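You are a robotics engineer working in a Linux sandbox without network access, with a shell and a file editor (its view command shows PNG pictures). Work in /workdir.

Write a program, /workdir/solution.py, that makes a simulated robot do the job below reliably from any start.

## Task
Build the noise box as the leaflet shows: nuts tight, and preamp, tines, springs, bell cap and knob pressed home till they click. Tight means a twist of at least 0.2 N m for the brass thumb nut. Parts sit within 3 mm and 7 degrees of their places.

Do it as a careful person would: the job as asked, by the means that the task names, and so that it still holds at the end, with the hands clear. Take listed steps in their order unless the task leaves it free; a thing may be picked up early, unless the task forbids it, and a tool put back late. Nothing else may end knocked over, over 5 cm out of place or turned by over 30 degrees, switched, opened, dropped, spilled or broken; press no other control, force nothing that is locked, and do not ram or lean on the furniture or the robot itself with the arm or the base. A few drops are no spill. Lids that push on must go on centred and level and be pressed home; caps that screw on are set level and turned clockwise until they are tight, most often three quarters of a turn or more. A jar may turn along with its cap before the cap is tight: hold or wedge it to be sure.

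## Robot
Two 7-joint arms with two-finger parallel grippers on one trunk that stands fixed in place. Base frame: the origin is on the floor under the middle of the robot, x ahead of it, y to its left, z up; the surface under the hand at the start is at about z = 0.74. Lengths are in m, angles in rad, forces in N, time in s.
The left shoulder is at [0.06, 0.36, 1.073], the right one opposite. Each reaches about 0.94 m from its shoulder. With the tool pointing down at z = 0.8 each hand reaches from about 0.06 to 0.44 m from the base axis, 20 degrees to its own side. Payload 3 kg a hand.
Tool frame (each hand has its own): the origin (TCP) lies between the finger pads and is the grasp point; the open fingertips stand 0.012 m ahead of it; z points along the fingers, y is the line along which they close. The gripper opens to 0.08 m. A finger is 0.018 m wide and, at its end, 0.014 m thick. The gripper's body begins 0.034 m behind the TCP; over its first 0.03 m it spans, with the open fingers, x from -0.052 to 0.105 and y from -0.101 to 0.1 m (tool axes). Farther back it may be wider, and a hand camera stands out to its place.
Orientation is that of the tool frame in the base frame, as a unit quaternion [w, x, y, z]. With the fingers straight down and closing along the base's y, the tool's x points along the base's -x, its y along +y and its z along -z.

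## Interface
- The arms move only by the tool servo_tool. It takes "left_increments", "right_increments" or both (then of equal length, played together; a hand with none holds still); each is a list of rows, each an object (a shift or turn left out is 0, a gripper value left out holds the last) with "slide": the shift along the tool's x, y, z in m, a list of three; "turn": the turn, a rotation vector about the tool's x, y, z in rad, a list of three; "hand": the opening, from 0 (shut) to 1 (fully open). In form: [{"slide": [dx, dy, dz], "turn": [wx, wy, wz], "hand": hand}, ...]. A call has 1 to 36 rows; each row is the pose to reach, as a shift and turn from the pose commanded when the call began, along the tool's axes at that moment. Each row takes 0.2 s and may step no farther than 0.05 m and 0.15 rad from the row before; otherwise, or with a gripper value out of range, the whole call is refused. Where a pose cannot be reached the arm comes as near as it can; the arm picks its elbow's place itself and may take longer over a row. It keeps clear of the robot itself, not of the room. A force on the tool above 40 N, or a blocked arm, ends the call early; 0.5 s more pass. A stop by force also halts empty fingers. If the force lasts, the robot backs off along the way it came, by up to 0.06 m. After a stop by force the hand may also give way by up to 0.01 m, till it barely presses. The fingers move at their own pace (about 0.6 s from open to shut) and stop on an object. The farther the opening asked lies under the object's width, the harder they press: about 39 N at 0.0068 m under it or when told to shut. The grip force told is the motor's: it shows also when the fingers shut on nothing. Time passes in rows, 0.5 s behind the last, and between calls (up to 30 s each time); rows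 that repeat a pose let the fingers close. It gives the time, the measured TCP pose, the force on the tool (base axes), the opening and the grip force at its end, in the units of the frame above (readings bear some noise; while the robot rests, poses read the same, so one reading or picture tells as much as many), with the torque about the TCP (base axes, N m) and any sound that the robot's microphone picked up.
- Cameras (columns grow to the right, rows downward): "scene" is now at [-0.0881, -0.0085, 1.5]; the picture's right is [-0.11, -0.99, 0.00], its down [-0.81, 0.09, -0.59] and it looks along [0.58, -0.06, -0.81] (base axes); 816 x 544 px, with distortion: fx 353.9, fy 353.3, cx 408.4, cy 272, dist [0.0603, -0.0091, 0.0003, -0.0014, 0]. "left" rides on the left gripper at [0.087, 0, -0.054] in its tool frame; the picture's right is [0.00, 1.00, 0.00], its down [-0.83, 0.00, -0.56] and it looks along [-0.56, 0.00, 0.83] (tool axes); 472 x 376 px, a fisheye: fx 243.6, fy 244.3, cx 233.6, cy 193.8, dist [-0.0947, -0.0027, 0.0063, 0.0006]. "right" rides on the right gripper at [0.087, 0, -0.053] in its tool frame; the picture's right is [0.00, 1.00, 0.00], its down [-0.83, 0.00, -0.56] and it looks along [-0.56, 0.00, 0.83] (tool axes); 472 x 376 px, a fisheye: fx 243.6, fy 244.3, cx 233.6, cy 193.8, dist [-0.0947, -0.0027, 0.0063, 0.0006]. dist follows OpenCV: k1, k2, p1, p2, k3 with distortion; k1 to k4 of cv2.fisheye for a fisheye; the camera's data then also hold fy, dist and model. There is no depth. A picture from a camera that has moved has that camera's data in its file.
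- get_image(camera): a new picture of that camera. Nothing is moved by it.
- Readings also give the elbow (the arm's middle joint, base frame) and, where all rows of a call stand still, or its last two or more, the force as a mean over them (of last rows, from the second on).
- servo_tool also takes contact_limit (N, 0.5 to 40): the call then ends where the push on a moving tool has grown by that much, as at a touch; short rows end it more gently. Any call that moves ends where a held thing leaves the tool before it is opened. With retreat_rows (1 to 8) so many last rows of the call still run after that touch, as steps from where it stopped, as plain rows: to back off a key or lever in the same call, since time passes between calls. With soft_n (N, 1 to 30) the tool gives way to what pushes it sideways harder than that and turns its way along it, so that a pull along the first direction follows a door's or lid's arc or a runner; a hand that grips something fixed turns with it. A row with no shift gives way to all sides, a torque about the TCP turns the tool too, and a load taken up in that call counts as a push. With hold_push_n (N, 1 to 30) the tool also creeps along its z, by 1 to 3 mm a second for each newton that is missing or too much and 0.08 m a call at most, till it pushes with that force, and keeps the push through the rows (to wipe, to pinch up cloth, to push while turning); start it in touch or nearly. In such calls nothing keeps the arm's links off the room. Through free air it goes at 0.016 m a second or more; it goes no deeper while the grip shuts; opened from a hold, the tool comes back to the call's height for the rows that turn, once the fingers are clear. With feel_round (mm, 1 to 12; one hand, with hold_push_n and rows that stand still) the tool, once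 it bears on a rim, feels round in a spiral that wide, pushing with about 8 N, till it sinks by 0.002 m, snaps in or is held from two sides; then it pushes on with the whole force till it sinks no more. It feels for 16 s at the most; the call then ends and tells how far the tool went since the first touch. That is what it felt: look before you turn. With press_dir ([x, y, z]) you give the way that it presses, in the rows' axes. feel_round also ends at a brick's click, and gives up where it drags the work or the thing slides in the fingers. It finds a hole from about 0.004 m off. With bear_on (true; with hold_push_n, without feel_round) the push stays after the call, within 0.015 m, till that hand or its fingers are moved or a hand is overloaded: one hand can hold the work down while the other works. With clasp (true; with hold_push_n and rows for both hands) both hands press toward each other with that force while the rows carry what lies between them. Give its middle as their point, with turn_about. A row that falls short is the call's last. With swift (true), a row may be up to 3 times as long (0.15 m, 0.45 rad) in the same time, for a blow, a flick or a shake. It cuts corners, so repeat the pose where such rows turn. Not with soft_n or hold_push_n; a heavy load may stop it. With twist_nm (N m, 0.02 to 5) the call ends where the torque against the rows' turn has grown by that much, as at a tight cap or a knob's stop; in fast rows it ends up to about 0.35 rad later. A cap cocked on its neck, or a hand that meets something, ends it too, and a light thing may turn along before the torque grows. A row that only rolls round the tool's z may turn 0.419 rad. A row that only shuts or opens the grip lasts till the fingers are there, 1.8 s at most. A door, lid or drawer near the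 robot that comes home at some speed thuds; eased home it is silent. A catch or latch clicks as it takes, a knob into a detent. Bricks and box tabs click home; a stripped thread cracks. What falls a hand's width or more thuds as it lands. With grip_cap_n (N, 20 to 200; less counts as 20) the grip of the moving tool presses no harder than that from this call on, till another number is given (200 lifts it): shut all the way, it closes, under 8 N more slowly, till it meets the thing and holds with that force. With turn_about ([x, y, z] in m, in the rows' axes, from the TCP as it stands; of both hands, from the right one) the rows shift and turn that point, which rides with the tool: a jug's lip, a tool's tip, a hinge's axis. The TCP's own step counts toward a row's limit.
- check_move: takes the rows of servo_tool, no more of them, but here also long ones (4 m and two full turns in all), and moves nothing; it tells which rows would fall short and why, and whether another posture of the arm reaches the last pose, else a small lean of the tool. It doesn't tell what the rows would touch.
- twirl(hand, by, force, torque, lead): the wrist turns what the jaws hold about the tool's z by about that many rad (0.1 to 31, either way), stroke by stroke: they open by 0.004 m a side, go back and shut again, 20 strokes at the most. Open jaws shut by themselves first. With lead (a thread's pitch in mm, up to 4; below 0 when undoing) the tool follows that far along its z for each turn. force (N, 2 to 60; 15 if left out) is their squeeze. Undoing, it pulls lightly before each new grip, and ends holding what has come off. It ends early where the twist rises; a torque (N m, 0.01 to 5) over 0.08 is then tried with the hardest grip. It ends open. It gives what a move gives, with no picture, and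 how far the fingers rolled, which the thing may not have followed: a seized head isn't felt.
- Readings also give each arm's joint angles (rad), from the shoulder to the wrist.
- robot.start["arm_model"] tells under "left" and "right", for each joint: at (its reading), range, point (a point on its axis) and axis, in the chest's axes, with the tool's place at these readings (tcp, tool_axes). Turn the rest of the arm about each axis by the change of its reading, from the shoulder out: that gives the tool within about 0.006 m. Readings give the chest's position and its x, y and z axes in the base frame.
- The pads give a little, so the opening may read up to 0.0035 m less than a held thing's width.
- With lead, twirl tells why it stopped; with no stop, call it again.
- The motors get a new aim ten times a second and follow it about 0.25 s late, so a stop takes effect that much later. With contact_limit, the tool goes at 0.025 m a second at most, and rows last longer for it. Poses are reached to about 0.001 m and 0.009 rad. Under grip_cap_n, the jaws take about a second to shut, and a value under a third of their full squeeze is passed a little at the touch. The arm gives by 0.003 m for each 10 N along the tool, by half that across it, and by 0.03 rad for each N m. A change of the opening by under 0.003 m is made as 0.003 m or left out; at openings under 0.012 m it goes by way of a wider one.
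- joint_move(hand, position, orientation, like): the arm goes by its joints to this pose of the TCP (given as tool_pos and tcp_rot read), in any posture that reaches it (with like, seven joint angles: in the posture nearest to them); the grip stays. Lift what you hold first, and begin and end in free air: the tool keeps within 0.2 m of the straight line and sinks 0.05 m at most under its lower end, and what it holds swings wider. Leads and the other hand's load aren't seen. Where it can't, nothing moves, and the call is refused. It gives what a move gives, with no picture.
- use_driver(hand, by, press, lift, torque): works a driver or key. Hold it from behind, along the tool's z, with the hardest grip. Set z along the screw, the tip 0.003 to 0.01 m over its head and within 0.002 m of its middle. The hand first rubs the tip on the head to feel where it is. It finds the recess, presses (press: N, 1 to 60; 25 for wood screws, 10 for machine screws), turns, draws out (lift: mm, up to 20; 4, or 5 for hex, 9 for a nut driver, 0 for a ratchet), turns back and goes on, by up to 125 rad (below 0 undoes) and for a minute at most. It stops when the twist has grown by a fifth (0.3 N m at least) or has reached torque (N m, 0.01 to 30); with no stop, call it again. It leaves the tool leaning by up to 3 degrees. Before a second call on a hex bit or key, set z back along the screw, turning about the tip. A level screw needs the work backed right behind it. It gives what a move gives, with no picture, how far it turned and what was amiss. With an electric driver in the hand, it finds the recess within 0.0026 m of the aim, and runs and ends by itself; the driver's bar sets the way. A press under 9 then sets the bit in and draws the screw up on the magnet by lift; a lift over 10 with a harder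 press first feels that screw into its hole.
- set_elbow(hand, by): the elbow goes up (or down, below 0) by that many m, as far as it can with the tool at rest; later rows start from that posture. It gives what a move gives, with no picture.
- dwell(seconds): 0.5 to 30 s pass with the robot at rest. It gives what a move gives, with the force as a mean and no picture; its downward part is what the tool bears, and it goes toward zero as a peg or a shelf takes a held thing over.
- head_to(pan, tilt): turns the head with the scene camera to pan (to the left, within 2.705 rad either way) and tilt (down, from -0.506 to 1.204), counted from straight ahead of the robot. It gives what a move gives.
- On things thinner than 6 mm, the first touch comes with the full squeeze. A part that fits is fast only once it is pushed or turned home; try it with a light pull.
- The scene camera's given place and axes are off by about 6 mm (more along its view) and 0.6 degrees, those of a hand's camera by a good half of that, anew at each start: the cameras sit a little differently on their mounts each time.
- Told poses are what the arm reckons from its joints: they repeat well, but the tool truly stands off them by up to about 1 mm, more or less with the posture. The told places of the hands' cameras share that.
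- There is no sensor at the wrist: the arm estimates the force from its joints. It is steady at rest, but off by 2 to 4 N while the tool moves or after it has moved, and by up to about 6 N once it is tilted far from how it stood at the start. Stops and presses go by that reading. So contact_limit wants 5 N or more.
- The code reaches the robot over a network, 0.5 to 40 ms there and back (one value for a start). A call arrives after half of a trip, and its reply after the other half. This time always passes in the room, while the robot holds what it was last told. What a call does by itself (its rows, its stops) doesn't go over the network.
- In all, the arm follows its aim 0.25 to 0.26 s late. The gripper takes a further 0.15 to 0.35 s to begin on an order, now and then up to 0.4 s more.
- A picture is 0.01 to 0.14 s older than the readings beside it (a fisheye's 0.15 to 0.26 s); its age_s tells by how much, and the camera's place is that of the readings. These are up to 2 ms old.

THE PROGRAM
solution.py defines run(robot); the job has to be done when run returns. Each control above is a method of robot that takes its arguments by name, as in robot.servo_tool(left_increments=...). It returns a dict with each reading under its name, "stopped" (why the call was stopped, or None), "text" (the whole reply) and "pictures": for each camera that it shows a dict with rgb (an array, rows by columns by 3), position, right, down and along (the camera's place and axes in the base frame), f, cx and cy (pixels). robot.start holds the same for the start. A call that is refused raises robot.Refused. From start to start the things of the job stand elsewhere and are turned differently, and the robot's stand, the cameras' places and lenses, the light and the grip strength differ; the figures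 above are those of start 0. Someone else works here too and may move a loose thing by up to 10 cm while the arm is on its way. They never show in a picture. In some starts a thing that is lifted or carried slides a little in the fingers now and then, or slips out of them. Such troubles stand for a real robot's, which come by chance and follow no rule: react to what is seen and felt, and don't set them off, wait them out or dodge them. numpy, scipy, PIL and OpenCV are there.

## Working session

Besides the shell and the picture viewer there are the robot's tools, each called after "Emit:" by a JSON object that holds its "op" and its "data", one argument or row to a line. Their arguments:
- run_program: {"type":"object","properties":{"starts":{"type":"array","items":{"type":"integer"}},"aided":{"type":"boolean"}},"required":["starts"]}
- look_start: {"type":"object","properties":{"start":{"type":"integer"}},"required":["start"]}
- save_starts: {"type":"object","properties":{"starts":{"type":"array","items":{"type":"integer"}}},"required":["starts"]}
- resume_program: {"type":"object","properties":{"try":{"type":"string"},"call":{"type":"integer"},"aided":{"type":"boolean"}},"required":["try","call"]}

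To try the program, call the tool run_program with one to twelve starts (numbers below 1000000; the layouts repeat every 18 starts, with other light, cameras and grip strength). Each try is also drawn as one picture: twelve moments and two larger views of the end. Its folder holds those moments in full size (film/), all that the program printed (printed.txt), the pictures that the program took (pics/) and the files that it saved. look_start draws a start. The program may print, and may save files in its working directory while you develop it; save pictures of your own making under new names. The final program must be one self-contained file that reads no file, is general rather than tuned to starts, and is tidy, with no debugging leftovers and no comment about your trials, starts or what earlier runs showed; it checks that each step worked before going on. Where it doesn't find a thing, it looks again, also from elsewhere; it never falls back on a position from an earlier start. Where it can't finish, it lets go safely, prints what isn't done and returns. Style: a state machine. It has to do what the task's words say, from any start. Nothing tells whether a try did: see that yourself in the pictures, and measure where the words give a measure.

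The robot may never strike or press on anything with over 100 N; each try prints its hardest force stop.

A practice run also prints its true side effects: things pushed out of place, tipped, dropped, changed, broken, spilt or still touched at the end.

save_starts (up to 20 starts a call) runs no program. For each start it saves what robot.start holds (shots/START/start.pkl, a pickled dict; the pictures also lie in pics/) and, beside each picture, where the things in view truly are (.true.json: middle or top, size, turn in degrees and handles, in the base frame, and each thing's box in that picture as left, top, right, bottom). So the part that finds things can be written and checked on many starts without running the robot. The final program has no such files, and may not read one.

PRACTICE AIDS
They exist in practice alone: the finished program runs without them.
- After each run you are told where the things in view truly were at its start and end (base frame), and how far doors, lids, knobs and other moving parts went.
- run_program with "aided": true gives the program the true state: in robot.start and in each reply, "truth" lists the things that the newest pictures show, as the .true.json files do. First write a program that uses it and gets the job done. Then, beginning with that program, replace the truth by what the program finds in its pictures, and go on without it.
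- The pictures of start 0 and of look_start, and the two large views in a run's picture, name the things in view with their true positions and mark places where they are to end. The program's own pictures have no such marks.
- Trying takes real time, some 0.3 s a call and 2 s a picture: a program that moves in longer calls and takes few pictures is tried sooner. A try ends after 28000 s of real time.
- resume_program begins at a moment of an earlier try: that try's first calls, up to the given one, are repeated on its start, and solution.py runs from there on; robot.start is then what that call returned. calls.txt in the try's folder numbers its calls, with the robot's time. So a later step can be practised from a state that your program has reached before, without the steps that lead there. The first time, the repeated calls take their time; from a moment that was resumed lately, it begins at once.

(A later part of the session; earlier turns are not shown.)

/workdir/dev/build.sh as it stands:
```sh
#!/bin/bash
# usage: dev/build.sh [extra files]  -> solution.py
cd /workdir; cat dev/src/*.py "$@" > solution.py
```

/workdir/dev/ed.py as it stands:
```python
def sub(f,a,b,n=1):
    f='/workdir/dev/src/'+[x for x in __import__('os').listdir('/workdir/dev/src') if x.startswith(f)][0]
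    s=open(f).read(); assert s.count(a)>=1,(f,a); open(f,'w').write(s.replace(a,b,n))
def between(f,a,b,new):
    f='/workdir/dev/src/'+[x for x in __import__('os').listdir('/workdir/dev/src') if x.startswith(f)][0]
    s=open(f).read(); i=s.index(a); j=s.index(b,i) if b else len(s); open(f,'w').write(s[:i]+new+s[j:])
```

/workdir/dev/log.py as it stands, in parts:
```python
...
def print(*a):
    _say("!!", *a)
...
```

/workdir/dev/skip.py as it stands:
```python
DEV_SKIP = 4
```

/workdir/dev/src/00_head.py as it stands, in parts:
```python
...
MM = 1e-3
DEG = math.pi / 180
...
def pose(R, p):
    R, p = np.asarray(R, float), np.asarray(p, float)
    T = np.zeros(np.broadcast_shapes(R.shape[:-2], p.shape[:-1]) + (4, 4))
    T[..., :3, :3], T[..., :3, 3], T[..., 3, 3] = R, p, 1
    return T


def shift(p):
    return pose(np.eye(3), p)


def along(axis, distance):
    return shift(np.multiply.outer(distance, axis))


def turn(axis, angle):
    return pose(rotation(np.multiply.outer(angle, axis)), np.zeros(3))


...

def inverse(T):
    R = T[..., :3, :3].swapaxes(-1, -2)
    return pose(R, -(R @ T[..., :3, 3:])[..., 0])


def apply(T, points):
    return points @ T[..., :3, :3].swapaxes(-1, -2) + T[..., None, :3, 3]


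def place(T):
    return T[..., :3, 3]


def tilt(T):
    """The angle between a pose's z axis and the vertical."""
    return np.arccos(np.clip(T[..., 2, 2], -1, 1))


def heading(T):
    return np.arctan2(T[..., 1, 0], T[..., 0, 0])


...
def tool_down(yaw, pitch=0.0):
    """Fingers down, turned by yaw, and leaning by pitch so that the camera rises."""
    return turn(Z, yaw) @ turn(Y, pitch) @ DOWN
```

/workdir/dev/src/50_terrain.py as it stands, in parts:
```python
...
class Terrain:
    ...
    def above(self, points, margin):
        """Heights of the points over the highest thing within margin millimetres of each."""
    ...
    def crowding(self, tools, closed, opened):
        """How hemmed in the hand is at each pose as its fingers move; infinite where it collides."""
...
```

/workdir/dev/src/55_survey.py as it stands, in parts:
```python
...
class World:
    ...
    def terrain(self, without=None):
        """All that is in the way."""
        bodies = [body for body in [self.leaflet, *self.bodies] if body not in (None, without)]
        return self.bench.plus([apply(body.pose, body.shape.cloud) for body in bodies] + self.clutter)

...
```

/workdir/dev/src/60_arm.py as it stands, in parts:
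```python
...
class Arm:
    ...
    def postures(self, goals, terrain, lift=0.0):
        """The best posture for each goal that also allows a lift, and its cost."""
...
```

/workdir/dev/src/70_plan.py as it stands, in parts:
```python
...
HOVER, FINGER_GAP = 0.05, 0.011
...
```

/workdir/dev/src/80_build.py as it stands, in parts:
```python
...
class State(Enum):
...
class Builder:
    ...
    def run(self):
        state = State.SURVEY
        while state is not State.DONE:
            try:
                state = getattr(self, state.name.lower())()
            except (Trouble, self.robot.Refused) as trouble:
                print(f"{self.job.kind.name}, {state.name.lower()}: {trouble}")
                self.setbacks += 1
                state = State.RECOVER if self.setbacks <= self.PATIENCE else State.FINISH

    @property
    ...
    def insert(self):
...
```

```bash
cd /workdir; cat dev/src/70_plan.py; export OMP_NUM_THREADS=1 OPENBLAS_NUM_THREADS=1; timeout 400 python dev/fake.py 117 2>&1 | tail -5; grep -c . /tmp/fake/log.txt; grep '!!' /tmp/fake/log.txt | head
```

```text
# ------------------------------------------------------------------------------------- planning

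HOVER, FINGER_GAP = 0.05, 0.011


@dataclass
class Grips:
    """Ways to hold a part that differ only by a shift: tool poses in its frame, and their costs."""

    kind: Kind
    tools: np.ndarray
    costs: np.ndarray
    width: float

    def set_down_costs(self):
        return np.array([set_down_pitch(self.kind, held)[1] for held in inverse(self.tools)])


@dataclass
class Grasp:
    """How an arm is to take a part; relay if it has to be set down and taken again."""

    cost: float
    arm: Arm
    tool: np.ndarray
    q: np.ndarray
    width: float
    relay: bool


@functools.cache
def grips_of(kind):
    families = []
    for hold in kind.holds:
        height, aside = grid(span(hold.low - 8, hold.high + 8, 2), [0, -3.5, 3.5, -6.5, 6.5, -9, 9])
        line = MM * np.outer(np.arange(hold.low + 0.5, hold.high), Z)
        hand = PALM + finger_solids((hold.width + 5) * MM, (hold.width + 5) * MM)
        near = kind.shape.hull[np.abs(kind.shape.hull[:, 0]) < 0.07]
        for frame, pitch in itertools.product(hold.frames, range(-hold.sway, min(hold.sway + 1, 180), 10)):
            tools = shift(MM * np.stack([aside, 0 * aside, height], 1)) @ tool_down(0.0, pitch * DEG)
            x, _, z = np.moveaxis(apply(inverse(tools), line), -1, 0) / MM
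            on_pad = (np.abs(x) < 8) & (z > -7) & (z < 11.5)
            length = on_pad.sum(1)
            costs = (0.07 * (min(len(line), 16) - length).clip(0) + 0.02 * np.abs(aside)
                     + 0.03 * np.abs((x * on_pad).sum(1)) / length.clip(1) + 0.003 * np.abs(z.mean(1) - 3))
            tools, costs = frame @ tools[length >= 6], costs[length >= 6]
            points = apply(inverse(tools), near)
            clear = np.max([solid.depth(points).max(1) for solid in hand], 0) < -2 * MM
            if clear.any():
                families.append(Grips(kind, tools[clear], costs[clear], hold.width * MM))
    return families


def spun(kind, T, step=15):
    """Poses that are as good as the given one."""
    return T @ turn(Z, np.arange(0, 360, step) * DEG) if kind.round else T[None]


def lean_cost(tools):
    return 0.35 * ((math.pi - tilt(tools)) / (30 * DEG)) ** 2


def set_down_pitch(kind, held):
    """The pitch of the tool at which a held part is best let go on flat ground, and its cost."""
    pitches = np.arange(-55, 56, 2.5) * DEG
    tools = tool_down(0.0, pitches)
    floor = apply(tools @ held, kind.shape.tips)[..., 2].min(1)
    fingers = apply(tools, MM * np.array([[-9, 0, 12], [9, 0, 12]]))[..., 2].min(1)
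    clear = np.minimum(fingers - 2.5 * MM, (tools[:, 2, :3] @ PALM_POINTS.T).min(1) - 5 * MM) > floor
    lean = tilt(tools @ held) / DEG
    costs = np.select([lean <= kind.tipping, np.abs(lean - 92) < 20], [lean / 50, 3 + np.abs(lean - 90) / 40], 8 + lean / 50)
    costs = np.where(clear, costs + 0.5 * lean_cost(tools), np.inf)
    return pitches[costs.argmin()], costs.min()


def plan_grasp(part, seat, arms, world):
    """The best way to take a part so that it can go to its seat, or be set down on the way."""
    kind, terrain, start = part.kind, world.terrain(without=part), part.pose
    if kind.round:
        x, y, _ = (Z if tilt(start) > 3 * DEG else world.mat[:3, 0]) @ start[:3, :3]
        start = start @ turn(Z, math.atan2(y, x))
    detour, options = 2.2 if tilt(start) > 30 * DEG else 7.0, []
    for grips, step in itertools.product(grips_of(kind), (15, 3) if kind.round else (360,)):
        starts = spun(kind, start, step)
        starts = starts[tilt(starts @ grips.tools[0]) > 120 * DEG]
        if len(starts):
            bound = grips.costs.min() + lean_cost(starts @ grips.tools[0]).min() + 1.2 * (step == 3)
            direct = lean_cost(seat @ grips.tools[0])
            options += [(bound + direct + 3 * (direct > 0.4), grips, starts, False), (bound + detour, grips, starts, True)]
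    best = Grasp(14.0, None, None, None, 0.0, False)
    for bound, grips, starts, relay in sorted(options, key=lambda option: option[0]):
        if bound > best.cost - 0.25:
            break
        spare = best.cost - bound + grips.costs.min() - grips.costs
        if relay:
            afters = [grips.set_down_costs + detour] * len(arms)
            spare = spare - grips.set_down_costs
        takes = reach_costs(starts, grips, spare, arms, terrain)
        if not relay:
            spare = np.where(np.min([costs.min(1) for costs, _ in takes], 0) < np.inf, spare, 0)
            afters = [costs.min(1) + 3 * (lean_cost(seat @ grips.tools) > 0.4)
                      for costs, _ in reach_costs(spun(kind, seat, 20), grips, spare, arms, terrain)]
        for arm, (costs, q), after in zip(arms, takes, afters):
            costs = costs + (grips.costs + after)[:, None]
            grip, spin = np.unravel_index(costs.argmin(), costs.shape)
            if costs.min() < best.cost:
                best = Grasp(costs.min(), arm, starts[spin] @ grips.tools[grip], q[spin], grips.width, relay)
    return best if best.arm else None


def reach_costs(poses, grips, spare, arms, terrain):
    """For each arm, the cost of the grips with some to spare at every pose, and a posture for each pose."""
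    tools, costs = poses @ grips.tools[:, None], np.full((len(spare), len(poses)), np.inf)
    wanted = tools[spare > 0].reshape(-1, 4, 4)
    costs[spare > 0] = (terrain.crowding(wanted, grips.width, grips.width + FINGER_GAP)
                        + lean_cost(wanted)).reshape(-1, len(poses))
    free = np.flatnonzero(costs.min(0) < np.inf)
    results = []
    for arm in arms:
        q, strain = np.zeros((len(poses), 7)), np.full(len(poses), np.inf)
        if len(free):
            q[free], strain[free] = arm.postures(tools[costs[:, free].argmin(0), free], terrain, HOVER)
        results.append((costs + strain, q))
    return results


def plan_set_down(kind, held, width, arm, world):
    """A tool pose and posture that put a held part on an open patch of the mat."""
    terrain = world.terrain()
    x, y = grid(span(-0.34, 0.34, 0.03), span(-0.11, 0.11, 0.03))
    spots = apply(world.mat, np.stack([x, y, 0 * x], 1))
    costs = 0.7 * gap(spots, place(arm.tool)) + sum(
        penalty * (terrain.above(spots, margin) < -MM) for margin, penalty in ((24, 9), (40, 1), (56, 0.5), (80, 0.3)))
    spots, costs = spots[np.argsort(costs)[:40]], np.sort(costs)[:40]
    tools = tool_down(np.arange(12) * 30 * DEG, set_down_pitch(kind, held)[0])
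    tips = apply(tools @ held, kind.shape.tips)
    foot = tips.mean(1) * [1, 1, 0] + np.outer(tips[..., 2].min(1), Z)
    tools = (shift(spots[:, None] - foot) @ tools).reshape(-1, 4, 4)
    costs = np.repeat(costs, 12) + terrain.crowding(tools, width, width + FINGER_GAP)
    costs += 9 * (terrain.above(apply(tools @ held, kind.shape.tips), 10).min(1) < -MM)
    return arm.best_posture(tools, costs + DICE.random(len(costs)) / 10, terrain, HOVER)


def plan_sweep(nut, arms, world):
    """An arm, its tool pose and posture over a nut, and how far it can turn the nut in one stroke."""
    terrain, options = world.terrain(without=nut), []
    tools = shift(place(nut.pose) * [1, 1, 0] + (world.case.pose[2, 3] + (DECK + 16) * MM) * Z)
    tools = tools @ tool_down(np.arange(12) * 30 * DEG)
    for arm in arms:
        cost, tool, q = arm.best_posture(tools, np.zeros(12), terrain, HOVER)
        rolls = np.arange(arm.kinematics.high[6] - 0.25, arm.kinematics.low[6] + 0.25, -0.1)
        turned = tool @ turn(Z, q[6] - rolls)
        postures = np.hstack([np.tile(q[:6], (len(rolls), 1)), rolls[:, None]])
        clear = (terrain.crowding(turned, 0.025, 0.035) < 0.9) & (arm.room(postures, terrain, arm.other.parking) > 0)
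        for is_clear, run in itertools.groupby(range(len(rolls)), clear.__getitem__):
            run = list(run)
            if is_clear and len(run) > 6 and cost < np.inf:
                sweep = min(rolls[run[0]] - rolls[run[-1]], 4.9)
                options.append((cost + 2 / sweep, arm, turned[run[0]], postures[run[0]], sweep))
    if not options:
        raise Trouble("no room to turn the nut")
    return min(options, key=lambda option: option[0])[1:]


def viewpoints(target, radius, terrain, earlier):
    """Tool poses for a close look at a point from a side that earlier views lack, with costs."""
    yaw, pitch, distance = grid(np.arange(12) * 30 * DEG, np.array([-20, 0, 18, 34]) * DEG, [0.16, 0.2, 0.26])
    sight = np.array([-0.5, 0, 0.866])
    tools = shift(target) @ tool_down(yaw, pitch) @ shift(-EYE - np.outer(distance + 0.6 * radius, sight))
    eyes = place(tools @ shift(EYE))
    costs = 4 * distance + 0.4 * np.abs(pitch - 5 * DEG) + 2.0 * ~terrain.in_sight(eyes, target, radius + 6 * MM)
    for view in earlier:
        apart = np.arccos(np.clip(unit(eyes - target) @ unit(place(view.pose) - target), -1, 1))
        costs += 1.5 * np.maximum(1 - apart / (50 * DEG), 0)
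    return tools, np.where(terrain.above(apply(tools, HAND_HULL), 24).min(1) > 0.02, costs, np.inf)


def overhead(point, terrain):
    """Tool poses with the camera at a point and looking nearly straight down, with costs."""
    yaw, pitch, rise = grid(np.array([0, -20, 20, -45, 45, -90, 90, 180]) * DEG, np.array([15, 25, 34]) * DEG,
                            [0, 0.04, 0.08])
    tools = shift(point + np.outer(rise, Z)) @ tool_down(yaw, pitch) @ shift(-EYE)
    costs = 0.2 * np.abs(np.sin(yaw / 2)) + np.abs(pitch - 25 * DEG) + 8 * rise
    return tools, np.where(terrain.above(apply(tools, HAND_HULL), 24).min(1) > 0.02, costs, np.inf)
ValueError: Non-positive determinant (left-handed or null coordinate frame) in rotation matrix 0: [[8.454e+31 6.080e+29 7.825e+26]
 [6.080e+29 4.373e+27 5.628e+24]
 [7.825e+26 5.628e+24 7.244e+21]].

left 10 skipped None troubles  cpu 140 mem 175
405
```

```bash
cd /workdir; cat dev/ed.py; python - <<'E'
import sys; sys.path.insert(0,'dev')
from ed import *
sub('00','''def inverse(T):
    R = T[..., :3, :3].swapaxes(-1, -2)
    return pose(R, -(R @ T[..., :3, 3:])[..., 0])
''','''def inverse(T):
    return np.linalg.inv(T)
''')
E
dev/build.sh dev/log.py dev/skip.py;  export OMP_NUM_THREADS=1 OPENBLAS_NUM_THREADS=1; timeout 500 python dev/fake.py 117 2>&1 | tail -5; grep -c . /tmp/fake/log.txt; grep '!!' /tmp/fake/log.txt | head -20
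```

```text
def sub(f,a,b,n=1):
    f='/workdir/dev/src/'+[x for x in __import__('os').listdir('/workdir/dev/src') if x.startswith(f)][0]
    s=open(f).read(); assert s.count(a)>=1,(f,a); open(f,'w').write(s.replace(a,b,n))
def between(f,a,b,new):
    f='/workdir/dev/src/'+[x for x in __import__('os').listdir('/workdir/dev/src') if x.startswith(f)][0]
    s=open(f).read(); i=s.index(a); j=s.index(b,i) if b else len(s); open(f,'w').write(s[:i]+new+s[j:])
1117
```

```bash
cd /workdir; grep -n '==\|!!' /tmp/fake/log.txt | tail -30; tail -30 /tmp/fake/log.txt; cat dev/fake.py
```

```text
22:  81      0 == 0 battery
33: 107      0 == 1 preamp
45: 132      0 == 2 microphone puck
56: 160      0 == 3 soundboard
67: 190      0 == 4 thumb nut
84: 242      0 == 5 thumb nut
103: 356      0 == 6 thumb nut
120: 409      0 == 7 thumb nut
141: 481      0 == 8 spring
153: 508      0 == 9 spring
4774      0     grasp right c5.5 w17 lean 0/90 at(-9,1,38) RELAY
4782      0   SET_DOWN
4786      0   LOCATE
4792      0   PICK
4792      0     grasp right c5.5 w17 lean 0/90 at(-9,1,38) RELAY
4800      0   SET_DOWN
4804      0   LOCATE
4810      0   PICK
4810      0     grasp right c5.5 w17 lean 0/90 at(-9,1,38) RELAY
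4818      0   SET_DOWN
4822      0   LOCATE
4828      0   PICK
4828      0     grasp right c5.5 w17 lean 0/90 at(-9,1,38) RELAY
4836      0   SET_DOWN
4840      0   LOCATE
4846      0   PICK
4846      0     grasp right c5.5 w17 lean 0/90 at(-9,1,38) RELAY
4854      0   SET_DOWN
4858      0   LOCATE
4864      0   PICK
4864      0     grasp right c5.5 w17 lean 0/90 at(-9,1,38) RELAY
4872      0   SET_DOWN
4876      0   LOCATE
4882      0   PICK
4882      0     grasp right c5.5 w17 lean 0/90 at(-9,1,38) RELAY
4890      0   SET_DOWN
4894      0   LOCATE
4900      0   PICK
4900      0     grasp right c5.5 w17 lean 0/90 at(-9,1,38) RELAY
4908      0   SET_DOWN
# stand-in for the robot with perfect perception: catches coding errors before a real try
import os,sys; os.makedirs('/tmp/fake',exist_ok=True); os.chdir('/tmp/fake'); sys.path.insert(0,'/workdir/dev')
from lib import *
import lib,time
S=lib.load(['/workdir/dev/log.py','/workdir/dev/skip.py']); globals().update({k:v for k,v in S.__dict__.items() if not k.startswith('_') and k not in('print','run')})
class Fake:
    class Refused(Exception): pass
    def __init__(s,n): s.start=start(n); s.state=dict(s.start); s.K={k:Kinematics(s.start,k) for k in ('left','right')}; s.turned=0
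    def put(s,side,q,**kw):
        T=s.K[side].forward(np.array([q]))[0][0]; x,y,z,w=Rotation.from_matrix(T[:3,:3]).as_quat()
        s.state.update({side+'_tool_pos':list(T[:3,3]),side+'_tcp_rot':[w,x,y,z],side+'_joint angles':list(q),'stopped':None}); return dict(s.state,**kw)
    def joint_move(s,hand,position,orientation,like): return s.put(hand,like)
    def dwell(s,seconds): return dict(s.state)
    def twirl(s,hand,**kw): s.turned=0; return dict(s.state,stopped='the twist at the wrist rose to the torque asked for')
    def get_image(s,camera): return dict(pictures={camera:s.start['pictures'][camera]})
    def servo_tool(s,**kw):
        side='left' if 'left_increments' in kw else 'right'; rows=kw[side+'_increments']; r=rows[-1]; q=np.array([s.state[side+'_joint angles']]); B=S._S['B']
        assert 1<=len(rows)<=36; P=np.array([[0]*6]+[[*x.get('slide',[0,0,0]),*x.get('turn',[0,0,0])] for x in rows]); D=np.diff(P,axis=0)
        assert gap(D[:,:3],0).max()<=.05 and (gap(D[:,3:],0).max()<=.15 or (np.abs(D[:,:5]).max()==0 and np.abs(D[:,5]).max()<=.419)),D
        if 'hand' in r: s.state[side+'_opening']=r['hand']*0.08 or (0.024 if S._S['state']=='TIGHTEN' else S._S['w']-.001)
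        if 'turn' in r and 'slide' not in r:
            q[0,6]-=r['turn'][2]; s.turned+=max(r['turn'][2],0); return s.put(side,q[0],stopped='twist' if s.turned>38 and 'twist_nm' in kw else None)
        T=s.K[side].forward(q)[0]@pose(rotation(r.get('turn',[0,0,0])),r.get('slide',[0,0,0])); q,ok=s.K[side].solve(T,q,False)
        if not ok[0]: S._say('UNREACHABLE')
        return s.put(side,q[0],heard='snap' if 'hold_push_n' in kw else None)
n=int(sys.argv[1]); d=pickle.load(open(f'/workdir/tmp/world{n}.pkl','rb')); KIND={k.name:k for k in LOOSE}
Builder.find_mat=lambda B:d['mat']
World.find_box=lambda W,v:W.move_box(d['case'])
def explore(W,v): W.bench=Terrain.bench(d['mat'],True); W.leaflet=Body(LEAFLET,d['leaflet']); W.clutter=d['clutter']; W.loose=[Body(KIND[k].shape,T,KIND[k]) for k,T in d['loose']]
World.explore=explore; S.calibrate=lambda *a:1.0; S.refine=lambda *a,**k:1.0; S.fit_in_hand=lambda *a:None; World.review=lambda *a:None; World.find=lambda *a:None
Finder.locate=lambda F,seed,hints=():(Body(F.shape,hints[0],F.kind),2.0)
S._wrap(S.__dict__,'plan_grasp',lambda g,*a:S._S.update(w=g and g.width))
S.run(Fake(n))
```

```bash
cd /workdir; python - <<'E'
import sys; sys.path.insert(0,'dev')
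from ed import *
sub('80','''                self.setbacks += 1
                state = State.RECOVER if self.setbacks <= self.PATIENCE else State.FINISH
''','''                state, self.setbacks = State.RECOVER, self.setbacks + 1
            if self.setbacks > self.PATIENCE and state is not State.DONE:
                state = State.FINISH
''')
sub('70','''    costs += 9 * (terrain.above(apply(tools @ held, kind.shape.tips), 10).min(1) < -MM)
''','''    costs += 9 * (terrain.above(apply(tools @ held, kind.shape.tips), 10).min(1) < -MM)
    if tilt(tools[0] @ held) > 60 * DEG:
        costs += righting_costs(tools @ held @ shift(kind.shape.centre), width, (arm, arm.other), terrain)
''')
sub('70','''def plan_sweep(''','''def righting_costs(frames, width, arms, terrain):
    """How hard it will be to take a part that lies at each frame aslant, so as to stand it up."""
    tools = shift(place(frames) + 6 * MM * Z) @ tool_down(heading(frames @ turn(Y, -90 * DEG)), 50 * DEG)
    tools = np.stack([tools, tools @ turn(Y, 90 * DEG)])
    strain = [sum(arm.postures(goals, terrain, HOVER)[1] for goals in (tools[0], along(Z, 0.04) @ tools[1])) for arm in arms]
    return np.minimum(terrain.crowding(tools[0], width, width + FINGER_GAP) + np.min(strain, 0), 6)


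def plan_sweep(''')
E
python - <<'E'
import sys; sys.path.insert(0,'/workdir/dev')
from lib import *
import numpy as np
T=tool_down(0.3,50*DEG)@turn(Y,90*DEG); print(np.round(T-tool_down(0.3,-40*DEG),3)); T=tool_down(0.3,50*DEG)@turn(Y,-90*DEG); print(np.round(T-tool_down(0.3,-40*DEG),3))
F=turn(Z,0.3)@turn(Y,90*DEG); print(heading(F@turn(Y,-90*DEG)), F[:3,2])
E
```

```text
[[ 1.464  0.    -1.228  0.   ]
 [ 0.453  0.    -0.38   0.   ]
 [ 1.286  0.     1.532  0.   ]
 [ 0.     0.     0.     0.   ]]
[[ 0.  0. -0.  0.]
 [-0.  0. -0.  0.]
 [ 0.  0.  0.  0.]
 [ 0.  0.  0.  0.]]
0.30000000000000004 [0.955 0.296 0.   ]
```

```bash
cd /workdir; python - <<'E'
import sys; sys.path.insert(0,'dev')
from ed import *
between('70','    tools = np.stack([tools, tools @ turn(Y, 90','def plan_sweep(','''    strain = np.min([arm.postures(tools, terrain, HOVER)[1] for arm in arms], 0)
    return np.minimum(terrain.crowding(tools, width, width + FINGER_GAP) + strain, 6)


''')
E
dev/build.sh dev/log.py dev/skip.py;  export OMP_NUM_THREADS=1 OPENBLAS_NUM_THREADS=1; time timeout 500 python dev/fake.py 117 2>&1 | tail -5; grep -n '==\|!!\|grasp\|UNRE\|sweep' /tmp/fake/log.txt | tail -60
```

```text
left 11 skipped None troubles  cpu 80 mem 174
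22:  81      0 == 0 battery
25:  87      0     grasp right c1.8 w49 lean 0/0 at(0,0,21) 
33: 107      0 == 1 preamp
36: 114      0     grasp right c0.8 w44 lean 14/0 at(0,0,21) 
45: 132      0 == 2 microphone puck
48: 139      0     grasp left c0.6 w36 lean 0/0 at(0,-0,21) 
56: 160      0 == 3 soundboard
59: 166      0     grasp left c0.6 w18 lean 4/0 at(0,10,16) 
67: 190      0 == 4 thumb nut
70: 197      0     grasp left c0.5 w25 lean 0/0 at(0,0,16) 
79: 217      0     sweep left 4.9
84: 242      0 == 5 thumb nut
87: 249      0     grasp right c0.7 w25 lean 10/10 at(0,0,18) 
96: 270      0     sweep right 1.0
98: 276      0 UNREACHABLE
101: 354      0 UNREACHABLE
103: 356      0 == 6 thumb nut
106: 364      0     grasp right c1.0 w25 lean 0/0 at(-4,-5,16) 
115: 384      0     sweep right 4.9
120: 409      0 == 7 thumb nut
123: 416      0     grasp left c4.1 w25 lean 21/70 at(0,-9,12) RELAY
127: 436      0     grasp left c0.5 w25 lean 12/10 at(0,0,18) 
136: 456      0     sweep left 4.9
141: 481      0 == 8 spring
144: 488      0     grasp right c0.2 w17 lean 0/0 at(-0,-0,47) 
153: 508      0 == 9 spring
156: 514      0     grasp right c5.9 w59 lean 0/90 at(-8,1,30) RELAY
160: 534      0     grasp right c5.6 w17 lean 0/90 at(-9,1,38) RELAY
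164: 552      0     grasp right c5.5 w17 lean 0/90 at(-9,1,38) RELAY
168: 571      0     grasp right c5.5 w17 lean 0/90 at(-9,1,38) RELAY
172: 590      0     grasp right c5.5 w17 lean 0/90 at(-9,1,38) RELAY
176: 608      0     grasp right c5.5 w17 lean 0/90 at(-9,1,38) RELAY
180: 626      0     grasp right c5.5 w17 lean 0/90 at(-9,1,38) RELAY
184: 644      0     grasp right c5.5 w17 lean 0/90 at(-9,1,38) RELAY
188: 663      0     grasp right c5.5 w17 lean 0/90 at(-9,1,38) RELAY
192: 681      0     grasp right c5.5 w17 lean 0/90 at(-9,1,38) RELAY
196: 699      0     grasp right c5.5 w17 lean 0/90 at(-9,1,38) RELAY
200: 717      0     grasp right c5.5 w17 lean 0/90 at(-9,1,38) RELAY
204: 735      0     grasp right c5.5 w17 lean 0/90 at(-9,1,38) RELAY
208: 753      0     grasp right c5.5 w17 lean 0/90 at(-9,1,38) RELAY
212: 772      0     grasp right c5.5 w17 lean 0/90 at(-9,1,38) RELAY
215: 786      0 !! Not done: spring, spring, red tine, orange tine, yellow tine, green tine, blue tine, purple tine, bell, knob, bell cap
real	1m20.764s
user	1m20.325s
sys	0m0.270s
```

```bash
cd /workdir; cat dev/lib.py; cat dev/t_plan.py
```

```text
# loads the program's sources as a module for offline work
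import sys,types,glob,pickle,os
def load(extra=()):
    m=types.ModuleType('sol'); sys.modules['sol']=m
    for f in sorted(glob.glob('/workdir/dev/src/*.py'))+list(extra):
        exec(compile(open(f).read(),f,'exec'),m.__dict__)
    return m
sol=load(); globals().update({k:v for k,v in sol.__dict__.items() if not k.startswith('__')})
np.set_printoptions(precision=3,suppress=True,linewidth=170)
def logs(run): return pickle.load(open(f'/workdir/runs/{run}/log.pkl','rb'))
def start(n): return pickle.load(open(f'/workdir/shots/{n%18}/start.pkl','rb'))
def save(name,rgb): cv2.imwrite('/workdir/tmp/'+name,np.ascontiguousarray(np.clip(rgb,0,255).astype(np.uint8)[...,::-1]))
def tile(ims,c,name):
    ims=list(ims); h=max(i.shape[0] for i in ims); w=max(i.shape[1] for i in ims)
    ims=[np.pad(i,((0,h-i.shape[0]),(0,w-i.shape[1]),(0,0))) for i in ims]
    while len(ims)%c: ims.append(ims[0]*0)
    save(name,np.vstack([np.hstack(ims[k:k+c]) for k in range(0,len(ims),c)]))
def big(im,f): return cv2.resize(np.ascontiguousarray(im),None,fx=f,fy=f,interpolation=cv2.INTER_CUBIC)
RUNS={s:f'013_start{s}' for s in range(108,117)}; RUNS.update({s:f'014_start{s}' for s in [*range(117,126),131]})
def overlay(view,bodies,f=2,others=(),box=None):
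    im=big(np.clip(view.image,0,255).astype(np.uint8),f).copy()
    for b in bodies:
        p,a,s=edge_samples(b,view,others)
        if len(p):
            for u,v in (view.project(apply(b.pose,p))+0.5)*f-0.5: cv2.circle(im,(int(round(u*16)),int(round(v*16))),14,(255,0,255),-1,cv2.LINE_AA,4)
    if box is not None:
        c,r=box; u,v=(view.project(c[None])[0]*f).astype(int); im=np.pad(im,((r,r),(r,r),(0,0))); u=np.clip(u,0,im.shape[1]-2*r); v=np.clip(v,0,im.shape[0]-2*r); im=im[v:v+2*r,u:u+2*r]
    return im[::-1,::-1]
def views_of(L,mounts,tag=None,side=None):
    return [View(l['picture'],mounts[l['side']],l['tool'],l['opening']) for l in L if l['side']!='scene' and (tag is None or l['tag'] in tag) and (side is None or l['side']==side)]
def mounts_of(s):
    cal=pickle.load(open('/workdir/tmp/cal.pkl','rb')); M={k:Mount() for k in ('left','right')}
    for k in M: T=cal[s][0][k]; M[k].offset=np.r_[T[:3,3],rotation_vector(T[:3,:3])] if T.ndim==2 else T
    return M,cal[s][1][1]
def truth_of(L):
    d={}
    for l in L:
        for t in l.get('truth') or []: d[(t['name'],tuple(t['centre']))]=t
    return list(d.values())
def closeups(L,M):
    # (truth entry, views) for each close-up pair
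    T=sorted(L[-1]['truth'] if L[-1]['tag']=='start' else truth_of(L),key=lambda t:t['centre'][1]); out=[]; i=0
    C=[l for l in L if l['tag'] not in ('survey','calib','leaflet','parked','start')]
    while i+1<len(C):
        a,b=C[i],C[i+1]
        if a['tag']==b['tag'] and abs(gap(place(a['tool']),place(b['tool']))-0.13)<0.015 and np.abs(a['tool'][:3,:3]-b['tool'][:3,:3]).max()<0.03:
            V=views_of([a,b],M); ray=V[0].told[:3,2]; mid=(place(V[0].told)+place(V[1].told))/2
            t=min((t for t in T if t['name']==a['tag']),key=lambda t:-unit(np.array(t['centre'])-mid)@ray); out.append((t,V)); i+=2
        else: i+=1
    return out
KINDS={'teal microphone puck':'puck','block battery':'battery','soundboard':'board','copper bell':'bell','green preamp block':'preamp','brass thumb nut':'nut','coil spring':'spring','red tine':'red','yellow tine':'yellow','orange tine':'orange','green tine':'green'}
KIND={k.name:k for k in LOOSE}
def world_of(s):
    d=pickle.load(open(f'/workdir/tmp/world{s}.pkl','rb')); W=World(d['mat']); W.bench=Terrain.bench(d['mat'],True); W.case=Body(CASE.shape,d['case'],CASE); W.leaflet=Body(LEAFLET,d['leaflet'])
    W.clutter=d['clutter']; W.loose=[Body(KIND[n].shape,T,KIND[n]) for n,T in d['loose']]; M={k:Mount() for k in ('left','right')}
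    for k in M: M[k].offset=d['mounts'][k]
    return W,M
import json
class Try:
    def __init__(s,name):
        s.dir=glob.glob(f'/workdir/runs/*{name}')[-1] if not os.path.isdir(f'/workdir/runs/{name}') else f'/workdir/runs/{name}'
        s.dir=sorted(glob.glob(f'/workdir/runs/*{name}'))[-1]; d=pickle.load(open(s.dir+'/snap.pkl','rb')); s.snaps={x['n']:x for x in d['snaps']}; s.clutter=d['clutter'] or []; s.start=d['start']
        s.M={k:Mount() for k in ('left','right')}; last=d['snaps'][-1]['world']
        F=sorted((f for f in glob.glob(s.dir+'/pics/*.png') if not f.endswith('scene.png') and '/000_' not in f),key=lambda f:int(os.path.basename(f).split('_')[0])); s.files={}; i=0
        for n,x in s.snaps.items():
            j=next((j for j in range(i,min(i+6,len(F))) if gap(json.load(open(F[j][:-3]+'json'))['position'],place(x['tool']@shift(EYE)))<0.0035),None)
            if j is not None: s.files[n]=F[j]; i=j+1
        for k in s.M: s.M[k].offset=last['mounts'][k]; s.M[k].gain=last['gains'][k]
    def view(s,n):
        x=s.snaps[n]; f=s.files[n]
        p=json.load(open(f[:-3]+'json')); p['rgb']=cv2.imread(f)[...,::-1]; s.M[x['side']].gain=x['world']['gains'][x['side']]; v=View(p,s.M[x['side']],x['tool'],x['opening']); v.n=n; return v
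    def world(s,n):
        d=s.snaps[n]['world']; W=World(d['mat']); W.bench=Terrain.bench(d['mat'],d['leaflet'] is not None); W.clutter=list(s.clutter) if d['leaflet'] is not None else []
        if d['case'] is not None: W.case=Body(CASE.shape,d['case'],CASE)
        if d['leaflet'] is not None: W.leaflet=Body(LEAFLET,d['leaflet'])
        W.loose=[Body(KIND[k].shape,T,KIND[k]) for k,T in d['loose']]; W.fitted=[Body(KIND[k].shape,T,KIND[k]) for k,T in d['fitted']]; return W
    def held(s,n):
        x=s.snaps[n]; k=JOBS[x['job']].kind
        return None if x['held'] is None else Body(k.shape,x['tool']@x['held'],k)
    def draw(s,n,f=1.3,box=None):
        W=s.world(n); h=s.held(n); B=W.bodies+[h]*(h is not None); im=np.ascontiguousarray(overlay(s.view(n),B,f,B,box)); cv2.putText(im,str(n),(3,14),0,.5,(255,255,0)); return im
from lib import *
import time
class R:
    class Refused(Exception): pass
    def __init__(s,n): s.start=start(n)
for s in [int(a) for a in sys.argv[1:]]:
    W,M=world_of(s); B=Builder(R(s)); B.world=W; line=[]; t0=time.time()
    for a in B.arms: a.q=a.parking
    while B.jobs:
        t1=time.time(); job=B.job; parts=sorted([b for b in W.loose if b.kind is job.kind],key=lambda b:tilt(b.pose))
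        txt=job.kind.name.split()[-1][:3]
        if parts:
            p=parts[0]; g=plan_grasp(p,B.seat,B.arms,W); W.loose.remove(p)
            if g is None: txt+=' NONE t%.0f %s'%(tilt(p.pose)/DEG,p.centre.round(2))
            else:
                h=inverse(g.tool)@p.pose; txt+=' %s%.1f'%(g.arm.side[0],g.cost)
                if g.cost>1.2: txt+='(t%.0f l%.0f/%.0f)'%(tilt(p.pose)/DEG,180-tilt(g.tool)/DEG,180-tilt(h)/DEG)
                if g.relay:
                    g.arm.tool=g.tool; c,T,q=plan_set_down(p.kind,h,g.width,g.arm,W); txt+='relay%.1f'%c
            if job.kind is BOARD: W.clutter.append(W.footprint(p))
        else: txt+=' -'
        b=Body(job.kind.shape,B.seat,job.kind); W.fitted.append(b)
        if job.kind is NUT:
            try: a,T,q,sw=plan_sweep(b,B.arms,W); txt+='s%s%.1f'%(a.side[0],sw)
            except Trouble: txt+='NOSWEEP'
            b.pose=b.pose@along(Z,-0.006)
        line.append(txt+('[%.0fs]'%(time.time()-t1))*(time.time()-t1>4)); B.jobs.pop(0)
    print(s,'%.0fs'%(time.time()-t0),'|'.join(line),flush=True)
```

Emit:
{"op": "run_program", "data": {
  "starts": [199,200,203,207,211,212],
  "aided": true
}}

```text
start 199: the program ran to its end; ended at 2942 s after 1900 calls; force stops 0; side effects: none; picture: runs/016_start199/film.png
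truly, at the start (base frame, m): teal microphone puck middle [0.444, -0.166, 0.761], turned 106.0 degrees; block battery middle [0.541, 0.089, 0.757], turned -6.0 degrees; soundboard middle [0.65, 0.078, 0.778], turned -91.0 degrees; copper bell middle [0.452, -0.43, 0.758], turned -37.0 degrees; green preamp block middle [0.428, -0.036, 0.758], turned -59.0 degrees; brass thumb nut middle [0.466, 0.196, 0.756], turned 162.0 degrees; brass thumb nut middle [0.791, -0.118, 0.747], turned 35.0 degrees; brass thumb nut middle [0.418, 0.071, 0.752], turned -163.0 degrees; brass thumb nut middle [0.754, -0.355, 0.749], turned -159.0 degrees; coil spring middle [0.72, -0.633, 0.749], turned 101.0 degrees; coil spring middle [0.615, -0.433, 0.778], turned -89.0 degrees; coil spring middle [0.615, -0.491, 0.778], turned -89.0 degrees; red tine middle [0.697, -0.48, 0.809], turned -95.0 degrees; orange tine middle [0.697, -0.36, 0.804], turned -92.0 degrees; yellow tine middle [0.697, -0.56, 0.799], turned -89.0 degrees; green tine middle [0.697, -0.4, 0.794], turned -94.0 degrees
truly, at the end (base frame, m): soundboard middle [0.632, -0.175, 0.81], turned -101.0 degrees; copper bell middle [0.453, -0.43, 0.758], turned -37.0 degrees; brass thumb nut middle [0.663, -0.286, 0.808], turned 103.0 degrees; brass thumb nut middle [0.599, -0.063, 0.808], turned 52.0 degrees; brass thumb nut middle [0.703, -0.084, 0.802], turned -89.0 degrees; brass thumb nut middle [0.559, -0.265, 0.808], turned 79.0 degrees; coil spring middle [0.679, -0.184, 0.827], turned 133.0 degrees; coil spring middle [0.669, -0.231, 0.827], turned -58.0 degrees; coil spring middle [0.688, -0.137, 0.827], turned -27.0 degrees; red tine middle [0.881, -0.357, 0.746], turned 19.0 degrees; orange tine middle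 [0.698, -0.36, 0.804], turned -92.0 degrees; yellow tine middle [0.698, -0.56, 0.799], turned -89.0 degrees; green tine middle [0.698, -0.4, 0.794], turned -94.0 degrees; blue tine middle [0.698, -0.52, 0.789], turned -85.0 degrees; purple tine middle [0.698, -0.44, 0.784], turned -87.0 degrees; white bell cap middle [0.446, -0.559, 0.758], turned 91.0 degrees
left 9 skipped ['thumb nut', 'thumb nut', 'thumb nut', 'thumb nut'] troubles 4tig 4tig 4tig 4tig 4tig 5tig 5tig 5tig 5tig 5tig 6tig 6tig 6tig 6tig 6tig 7tig 7tig 7tig 7tig 7tig 10loc 11ins 11ins 11ins 11ins 11ins 11ins 11ins 11ins 11ins 11ins 11ins 11ins 11ins 11ins 11ins cpu 133 mem 263

start 200: the program ran to its end; ended at 863 s after 537 calls; force stops 0; side effects: none; picture: runs/016_start200/film.png
truly, at the start (base frame, m): teal microphone puck middle [0.4, 0.088, 0.761], turned -93.0 degrees; block battery middle [0.468, 0.294, 0.757], turned -30.0 degrees; soundboard middle [0.612, 0.232, 0.778], turned 107.0 degrees; copper bell middle [0.389, -0.288, 0.758], turned -121.0 degrees; green preamp block middle [0.396, -0.094, 0.758], turned 30.0 degrees; brass thumb nut middle [0.382, -0.017, 0.756], turned 86.0 degrees; brass thumb nut middle [0.363, -0.158, 0.752], turned 89.0 degrees; brass thumb nut middle [0.728, -0.257, 0.747], turned 146.0 degrees; brass thumb nut middle [0.454, -0.394, 0.756], turned -12.0 degrees; coil spring middle [0.656, -0.522, 0.749], turned -106.0 degrees; coil spring middle [0.565, -0.333, 0.778], turned -89.0 degrees; coil spring middle [0.565, -0.391, 0.778], turned -89.0 degrees; red tine middle [0.647, -0.38, 0.809], turned -95.0 degrees; orange tine middle [0.647, -0.26, 0.804], turned -92.0 degrees; yellow tine middle [0.647, -0.46, 0.799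], turned -89.0 degrees; green tine middle [0.647, -0.3, 0.794], turned -94.0 degrees
truly, at the end (base frame, m): soundboard middle [0.576, -0.086, 0.81], turned -87.0 degrees; copper bell middle [0.389, -0.288, 0.758], turned -121.0 degrees; brass thumb nut middle [0.382, -0.017, 0.756], turned 86.0 degrees; brass thumb nut middle [0.363, -0.158, 0.752], turned 89.0 degrees; brass thumb nut middle [0.728, -0.257, 0.747], turned 146.0 degrees; brass thumb nut middle [0.518, 0.014, 0.808], turned -22.0 degrees; coil spring middle [0.656, -0.522, 0.749], turned -106.0 degrees; coil spring middle [0.565, -0.333, 0.778], turned -89.0 degrees; coil spring middle [0.565, -0.391, 0.778], turned -89.0 degrees; red tine middle [0.647, -0.38, 0.809], turned -95.0 degrees; orange tine middle [0.647, -0.26, 0.804], turned -92.0 degrees; yellow tine middle [0.647, -0.46, 0.799], turned -89.0 degrees; green tine middle [0.647, -0.3, 0.794], turned -94.0 degrees; blue tine middle [0.647, -0.42, 0.789], turned -85.0 degrees; purple tine middle [0.647, -0.34, 0.784], turned -87.0 degrees; white bell cap middle [0.72, -0.315, 0.749], turned 146.0 degrees
solution.py:1262: RuntimeWarning: invalid value encountered in scalar divide
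  self.play([{"turn": [0, 0, angle * k / count], "hand": opening / self.OPEN} for k in range(count + 1)],
left 1 skipped ['thumb nut', 'thumb nut', 'thumb nut', 'thumb nut', 'spring', 'spring', 'spring', 'red tine', 'orange tine', 'yellow tine', 'green tine', 'blue tine', 'purple tine', 'bell', 'knob'] troubles 4tig 4tig 4tig 4tig 4tig 5loc 5loc 5loc 5loc 5loc 6loc 6loc 6loc 6loc 6loc 7loc 7loc 7loc 7loc 7loc 8loc 8loc 8loc 8loc 8loc 9loc 9loc 9loc 9loc 9loc 10loc 10loc 10loc 10loc 10loc 11loc 11loc 11loc 11 cpu 118 mem 263

start 203: the program ran to its end; ended at 769 s after 522 calls; force stops 0; side effects: none; picture: runs/016_start203/film.png
truly, at the start (base frame, m): teal microphone puck middle [0.253, 0.199, 0.752], turned 91.0 degrees; block battery middle [0.314, 0.241, 0.757], turned 67.0 degrees; soundboard middle [0.483, 0.266, 0.778], turned 67.0 degrees; copper bell middle [0.293, -0.467, 0.758], turned 130.0 degrees; green preamp block middle [0.27, -0.036, 0.757], turned -62.0 degrees; brass thumb nut middle [0.441, -0.281, 0.756], turned 72.0 degrees; brass thumb nut middle [0.25, -0.325, 0.747], turned 150.0 degrees; brass thumb nut middle [0.298, -0.379, 0.756], turned -5.0 degrees; brass thumb nut middle [0.265, -0.117, 0.749], turned 23.0 degrees; coil spring middle [0.294, -0.196, 0.759], turned 17.0 degrees; coil spring middle [0.465, -0.333, 0.778], turned -89.0 degrees; coil spring middle [0.465, -0.391, 0.778], turned -89.0 degrees; red tine middle [0.547, -0.38, 0.809], turned -95.0 degrees; orange tine middle [0.547, -0.26, 0.804], turned -92.0 degrees; yellow tine middle [0.547, -0.46, 0.799], turned -89.0 degrees; green tine middle [0.547, -0.3, 0.794], turned -94.0 degrees
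truly, at the end (base frame, m): soundboard middle [0.48, -0.089, 0.81], turned -89.0 degrees; copper bell middle [0.293, -0.467, 0.758], turned 130.0 degrees; brass thumb nut middle [0.441, -0.281, 0.756], turned 72.0 degrees; brass thumb nut middle [0.25, -0.325, 0.747], turned 150.0 degrees; brass thumb nut middle [0.298, -0.379, 0.756], turned -5.0 degrees; brass thumb nut middle [0.265, -0.117, 0.749], turned 23.0 degrees; coil spring middle [0.323, -0.254, 0.758], turned -36.0 degrees; coil spring middle [0.465, -0.333, 0.778], turned -89.0 degrees; coil spring middle [0.528, -0.041, 0.827], turned -28.0 degrees; red tine middle [0.547, -0.38, 0.809], turned -95.0 degrees; orange tine middle [0.547, -0.26, 0.804], turned -92.0 degrees; yellow tine middle [0.547, -0.46, 0.799], turned -89.0 degrees; green tine middle [0.547, -0.3, 0.794], turned -94.0 degrees; blue tine middle [0.547, -0.42, 0.789], turned -85.0 degrees; purple tine middle [0.547, -0.34, 0.784], turned -87.0 degrees; white bell cap middle [0.311, -0.108, 0.758], turned 49.0 degrees
left 11 skipped ['thumb nut', 'thumb nut', 'thumb nut', 'thumb nut'] troubles 4pic 4loc 4loc 4loc 4loc 5loc 5loc 5loc 5loc 5loc 6loc 6loc 6loc 6loc 6loc 7loc 7loc 7loc 7loc 7loc cpu 137 mem 269

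start 207: the program did not end by itself; ended at 18426 s after 12908 calls; force stops 0; side effects: none; picture: runs/016_start207/film.png
truly, at the start (base frame, m): teal microphone puck middle [0.501, 0.286, 0.761], turned -164.0 degrees; block battery middle [0.518, 0.223, 0.757], turned 98.0 degrees; soundboard middle [0.682, 0.251, 0.778], turned 155.0 degrees; copper bell middle [0.417, -0.005, 0.756], turned 145.0 degrees; green preamp block middle [0.412, 0.265, 0.755], turned -124.0 degrees; brass thumb nut middle [0.408, 0.214, 0.747], turned -2.0 degrees; brass thumb nut middle [0.437, 0.127, 0.756], turned -38.0 degrees; brass thumb nut middle [0.407, 0.055, 0.747], turned -89.0 degrees; brass thumb nut middle [0.411, -0.224, 0.752], turned -93.0 degrees; coil spring middle [0.778, -0.501, 0.75], turned 74.0 degrees; coil spring middle [0.615, -0.333, 0.778], turned -89.0 degrees; coil spring middle [0.615, -0.391, 0.778], turned -89.0 degrees; red tine middle [0.697, -0.38, 0.809], turned -95.0 degrees; orange tine middle [0.697, -0.26, 0.804], turned -92.0 degrees; yellow tine middle [0.697, -0.46, 0.799], turned -89.0 degrees; green tine middle [0.697, -0.3, 0.794], turned -94.0 degrees
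truly, at the end (base frame, m): soundboard middle [0.63, -0.09, 0.81], turned -88.0 degrees; copper bell middle [0.399, -0.005, 0.749], turned 146.0 degrees; brass thumb nut middle [0.686, -0.191, 0.808], turned -147.0 degrees; brass thumb nut middle [0.437, 0.127, 0.756], turned -38.0 degrees; brass thumb nut middle [0.574, 0.012, 0.808], turned 130.0 degrees; brass thumb nut middle [0.411, -0.224, 0.752], turned -93.0 degrees; coil spring middle [0.778, -0.501, 0.75], turned 74.0 degrees; coil spring middle [0.616, -0.333, 0.778], turned -89.0 degrees; coil spring middle [0.616, -0.391, 0.778], turned -89.0 degrees; red tine middle [0.698, -0.38, 0.809], turned -95.0 degrees; orange tine middle [0.698, -0.26, 0.804], turned -92.0 degrees; yellow tine middle [0.698, -0.46, 0.799], turned -89.0 degrees; green tine middle [0.698, -0.3, 0.794], turned -94.0 degrees; blue tine middle [0.698, -0.42, 0.789], turned -85.0 degrees; purple tine middle [0.698, -0.34, 0.784], turned -87.0 degrees; white bell cap middle [0.596, -0.294, 0.758], turned -168.0 degrees
solution.py:1262: RuntimeWarning: invalid value encountered in scalar divide
  self.play([{"turn": [0, 0, angle * k / count], "hand": opening / self.OPEN} for k in range(count + 1)],

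start 211: the program did not end by itself; ended at 17395 s after 11402 calls; force stops 0; side effects: none; picture: runs/016_start211/film.png
truly, at the start (base frame, m): teal microphone puck middle [0.435, 0.076, 0.761], turned -122.0 degrees; block battery middle [0.539, 0.201, 0.757], turned -29.0 degrees; soundboard middle [0.65, 0.128, 0.778], turned -91.0 degrees; copper bell middle [0.41, -0.387, 0.754], turned -114.0 degrees; green preamp block middle [0.539, 0.086, 0.758], turned -45.0 degrees; brass thumb nut middle [0.442, -0.226, 0.756], turned 31.0 degrees; brass thumb nut middle [0.436, 0.013, 0.756], turned -76.0 degrees; brass thumb nut middle [0.449, 0.132, 0.756], turned -104.0 degrees; brass thumb nut middle [0.398, -0.294, 0.747], turned 29.0 degrees; coil spring middle [0.614, -0.513, 0.759], turned 172.0 degrees; coil spring middle [0.615, -0.383, 0.778], turned -89.0 degrees; coil spring middle [0.615, -0.441, 0.778], turned -89.0 degrees; red tine middle [0.697, -0.43, 0.809], turned -95.0 degrees; orange tine middle [0.697, -0.31, 0.804], turned -92.0 degrees; yellow tine middle [0.697, -0.51, 0.799], turned -89.0 degrees; green tine middle [0.697, -0.35, 0.794], turned -94.0 degrees
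truly, at the end (base frame, m): soundboard middle [0.631, -0.139, 0.81], turned -89.0 degrees; copper bell middle [0.399, -0.387, 0.749], turned -115.0 degrees; brass thumb nut middle [0.577, -0.037, 0.808], turned 36.0 degrees; brass thumb nut middle [0.436, 0.013, 0.756], turned -76.0 degrees; brass thumb nut middle [0.449, 0.132, 0.756], turned -104.0 degrees; brass thumb nut middle [0.398, -0.294, 0.747], turned 29.0 degrees; coil spring middle [0.611, -0.515, 0.758], turned -104.0 degrees; coil spring middle [0.615, -0.383, 0.778], turned -89.0 degrees; coil spring middle [0.615, -0.441, 0.778], turned -89.0 degrees; red tine middle [0.697, -0.43, 0.809], turned -95.0 degrees; orange tine middle [0.697, -0.31, 0.804], turned -92.0 degrees; yellow tine middle [0.697, -0.51, 0.799], turned -89.0 degrees; green tine middle [0.697, -0.35, 0.794], turned -94.0 degrees; blue tine middle [0.697, -0.47, 0.789], turned -85.0 degrees; purple tine middle [0.697, -0.39, 0.784], turned -87.0 degrees; white bell cap middle [0.78, -0.441, 0.75], turned 70.0 degrees

start 212: the program ran to its end; ended at 440 s after 277 calls; force stops 0; side effects: none; picture: runs/016_start212/film.png
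truly, at the start (base frame, m): teal microphone puck middle [0.396, 0.302, 0.761], turned -81.0 degrees; block battery middle [0.332, 0.01, 0.757], turned -174.0 degrees; soundboard middle [0.545, 0.247, 0.778], turned 107.0 degrees; copper bell middle [0.344, -0.369, 0.758], turned 47.0 degrees; green preamp block middle [0.394, 0.245, 0.758], turned -172.0 degrees; brass thumb nut middle [0.379, 0.153, 0.756], turned 119.0 degrees; brass thumb nut middle [0.677, -0.204, 0.747], turned -121.0 degrees; brass thumb nut middle [0.453, -0.356, 0.756], turned 176.0 degrees; brass thumb nut middle [0.72, -0.361, 0.747], turned -63.0 degrees; coil spring middle [0.678, -0.48, 0.749], turned -76.0 degrees; coil spring middle [0.515, -0.333, 0.778], turned -89.0 degrees; coil spring middle [0.515, -0.391, 0.778], turned -89.0 degrees; red tine middle [0.597, -0.38, 0.809], turned -95.0 degrees; orange tine middle [0.597, -0.26, 0.804], turned -92.0 degrees; yellow tine middle [0.597, -0.46, 0.799], turned -89.0 degrees; green tine middle [0.597, -0.3, 0.794], turned -94.0 degrees
truly, at the end (base frame, m): teal microphone puck middle [0.539, -0.089, 0.771], turned -80.0 degrees; block battery middle [0.545, -0.149, 0.767], turned -89.0 degrees; soundboard middle [0.531, -0.089, 0.81], turned -90.0 degrees; copper bell middle [0.344, -0.369, 0.758], turned 47.0 degrees; green preamp block middle [0.53, -0.032, 0.769], turned -90.0 degrees; brass thumb nut middle [0.379, 0.153, 0.756], turned 119.0 degrees; brass thumb nut middle [0.677, -0.204, 0.747], turned -121.0 degrees; brass thumb nut middle [0.453, -0.356, 0.756], turned 176.0 degrees; brass thumb nut middle [0.477, 0.013, 0.808], turned -47.0 degrees; coil spring middle [0.678, -0.48, 0.749], turned -76.0 degrees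; coil spring middle [0.515, -0.333, 0.778], turned -89.0 degrees; coil spring middle [0.515, -0.391, 0.778], turned -89.0 degrees; red tine middle [0.597, -0.38, 0.809], turned -95.0 degrees; orange tine middle [0.597, -0.26, 0.804], turned -92.0 degrees; yellow tine middle [0.597, -0.46, 0.799], turned -89.0 degrees; green tine middle [0.597, -0.3, 0.794], turned -94.0 degrees
solution.py:1262: RuntimeWarning: invalid value encountered in scalar divide
  self.play([{"turn": [0, 0, angle * k / count], "hand": opening / self.OPEN} for k in range(count + 1)],
left 1 skipped ['thumb nut', 'thumb nut', 'thumb nut', 'thumb nut', 'spring', 'spring', 'spring', 'red tine', 'orange tine', 'yellow tine', 'green tine', 'blue tine', 'purple tine', 'bell', 'knob'] troubles 3pic 3rec 4tig 4tig 4tig 4tig 4tig 5loc 5loc 5loc 5loc 5loc 6loc 6loc 6loc 6loc 6loc 7loc 7loc 7loc 7loc 7loc 8loc 8loc 8loc 8loc 8loc 9loc 9loc 9loc 9loc 9loc 10loc 10loc 10loc 10loc 10loc 11loc 11lo cpu 116 mem 264
```

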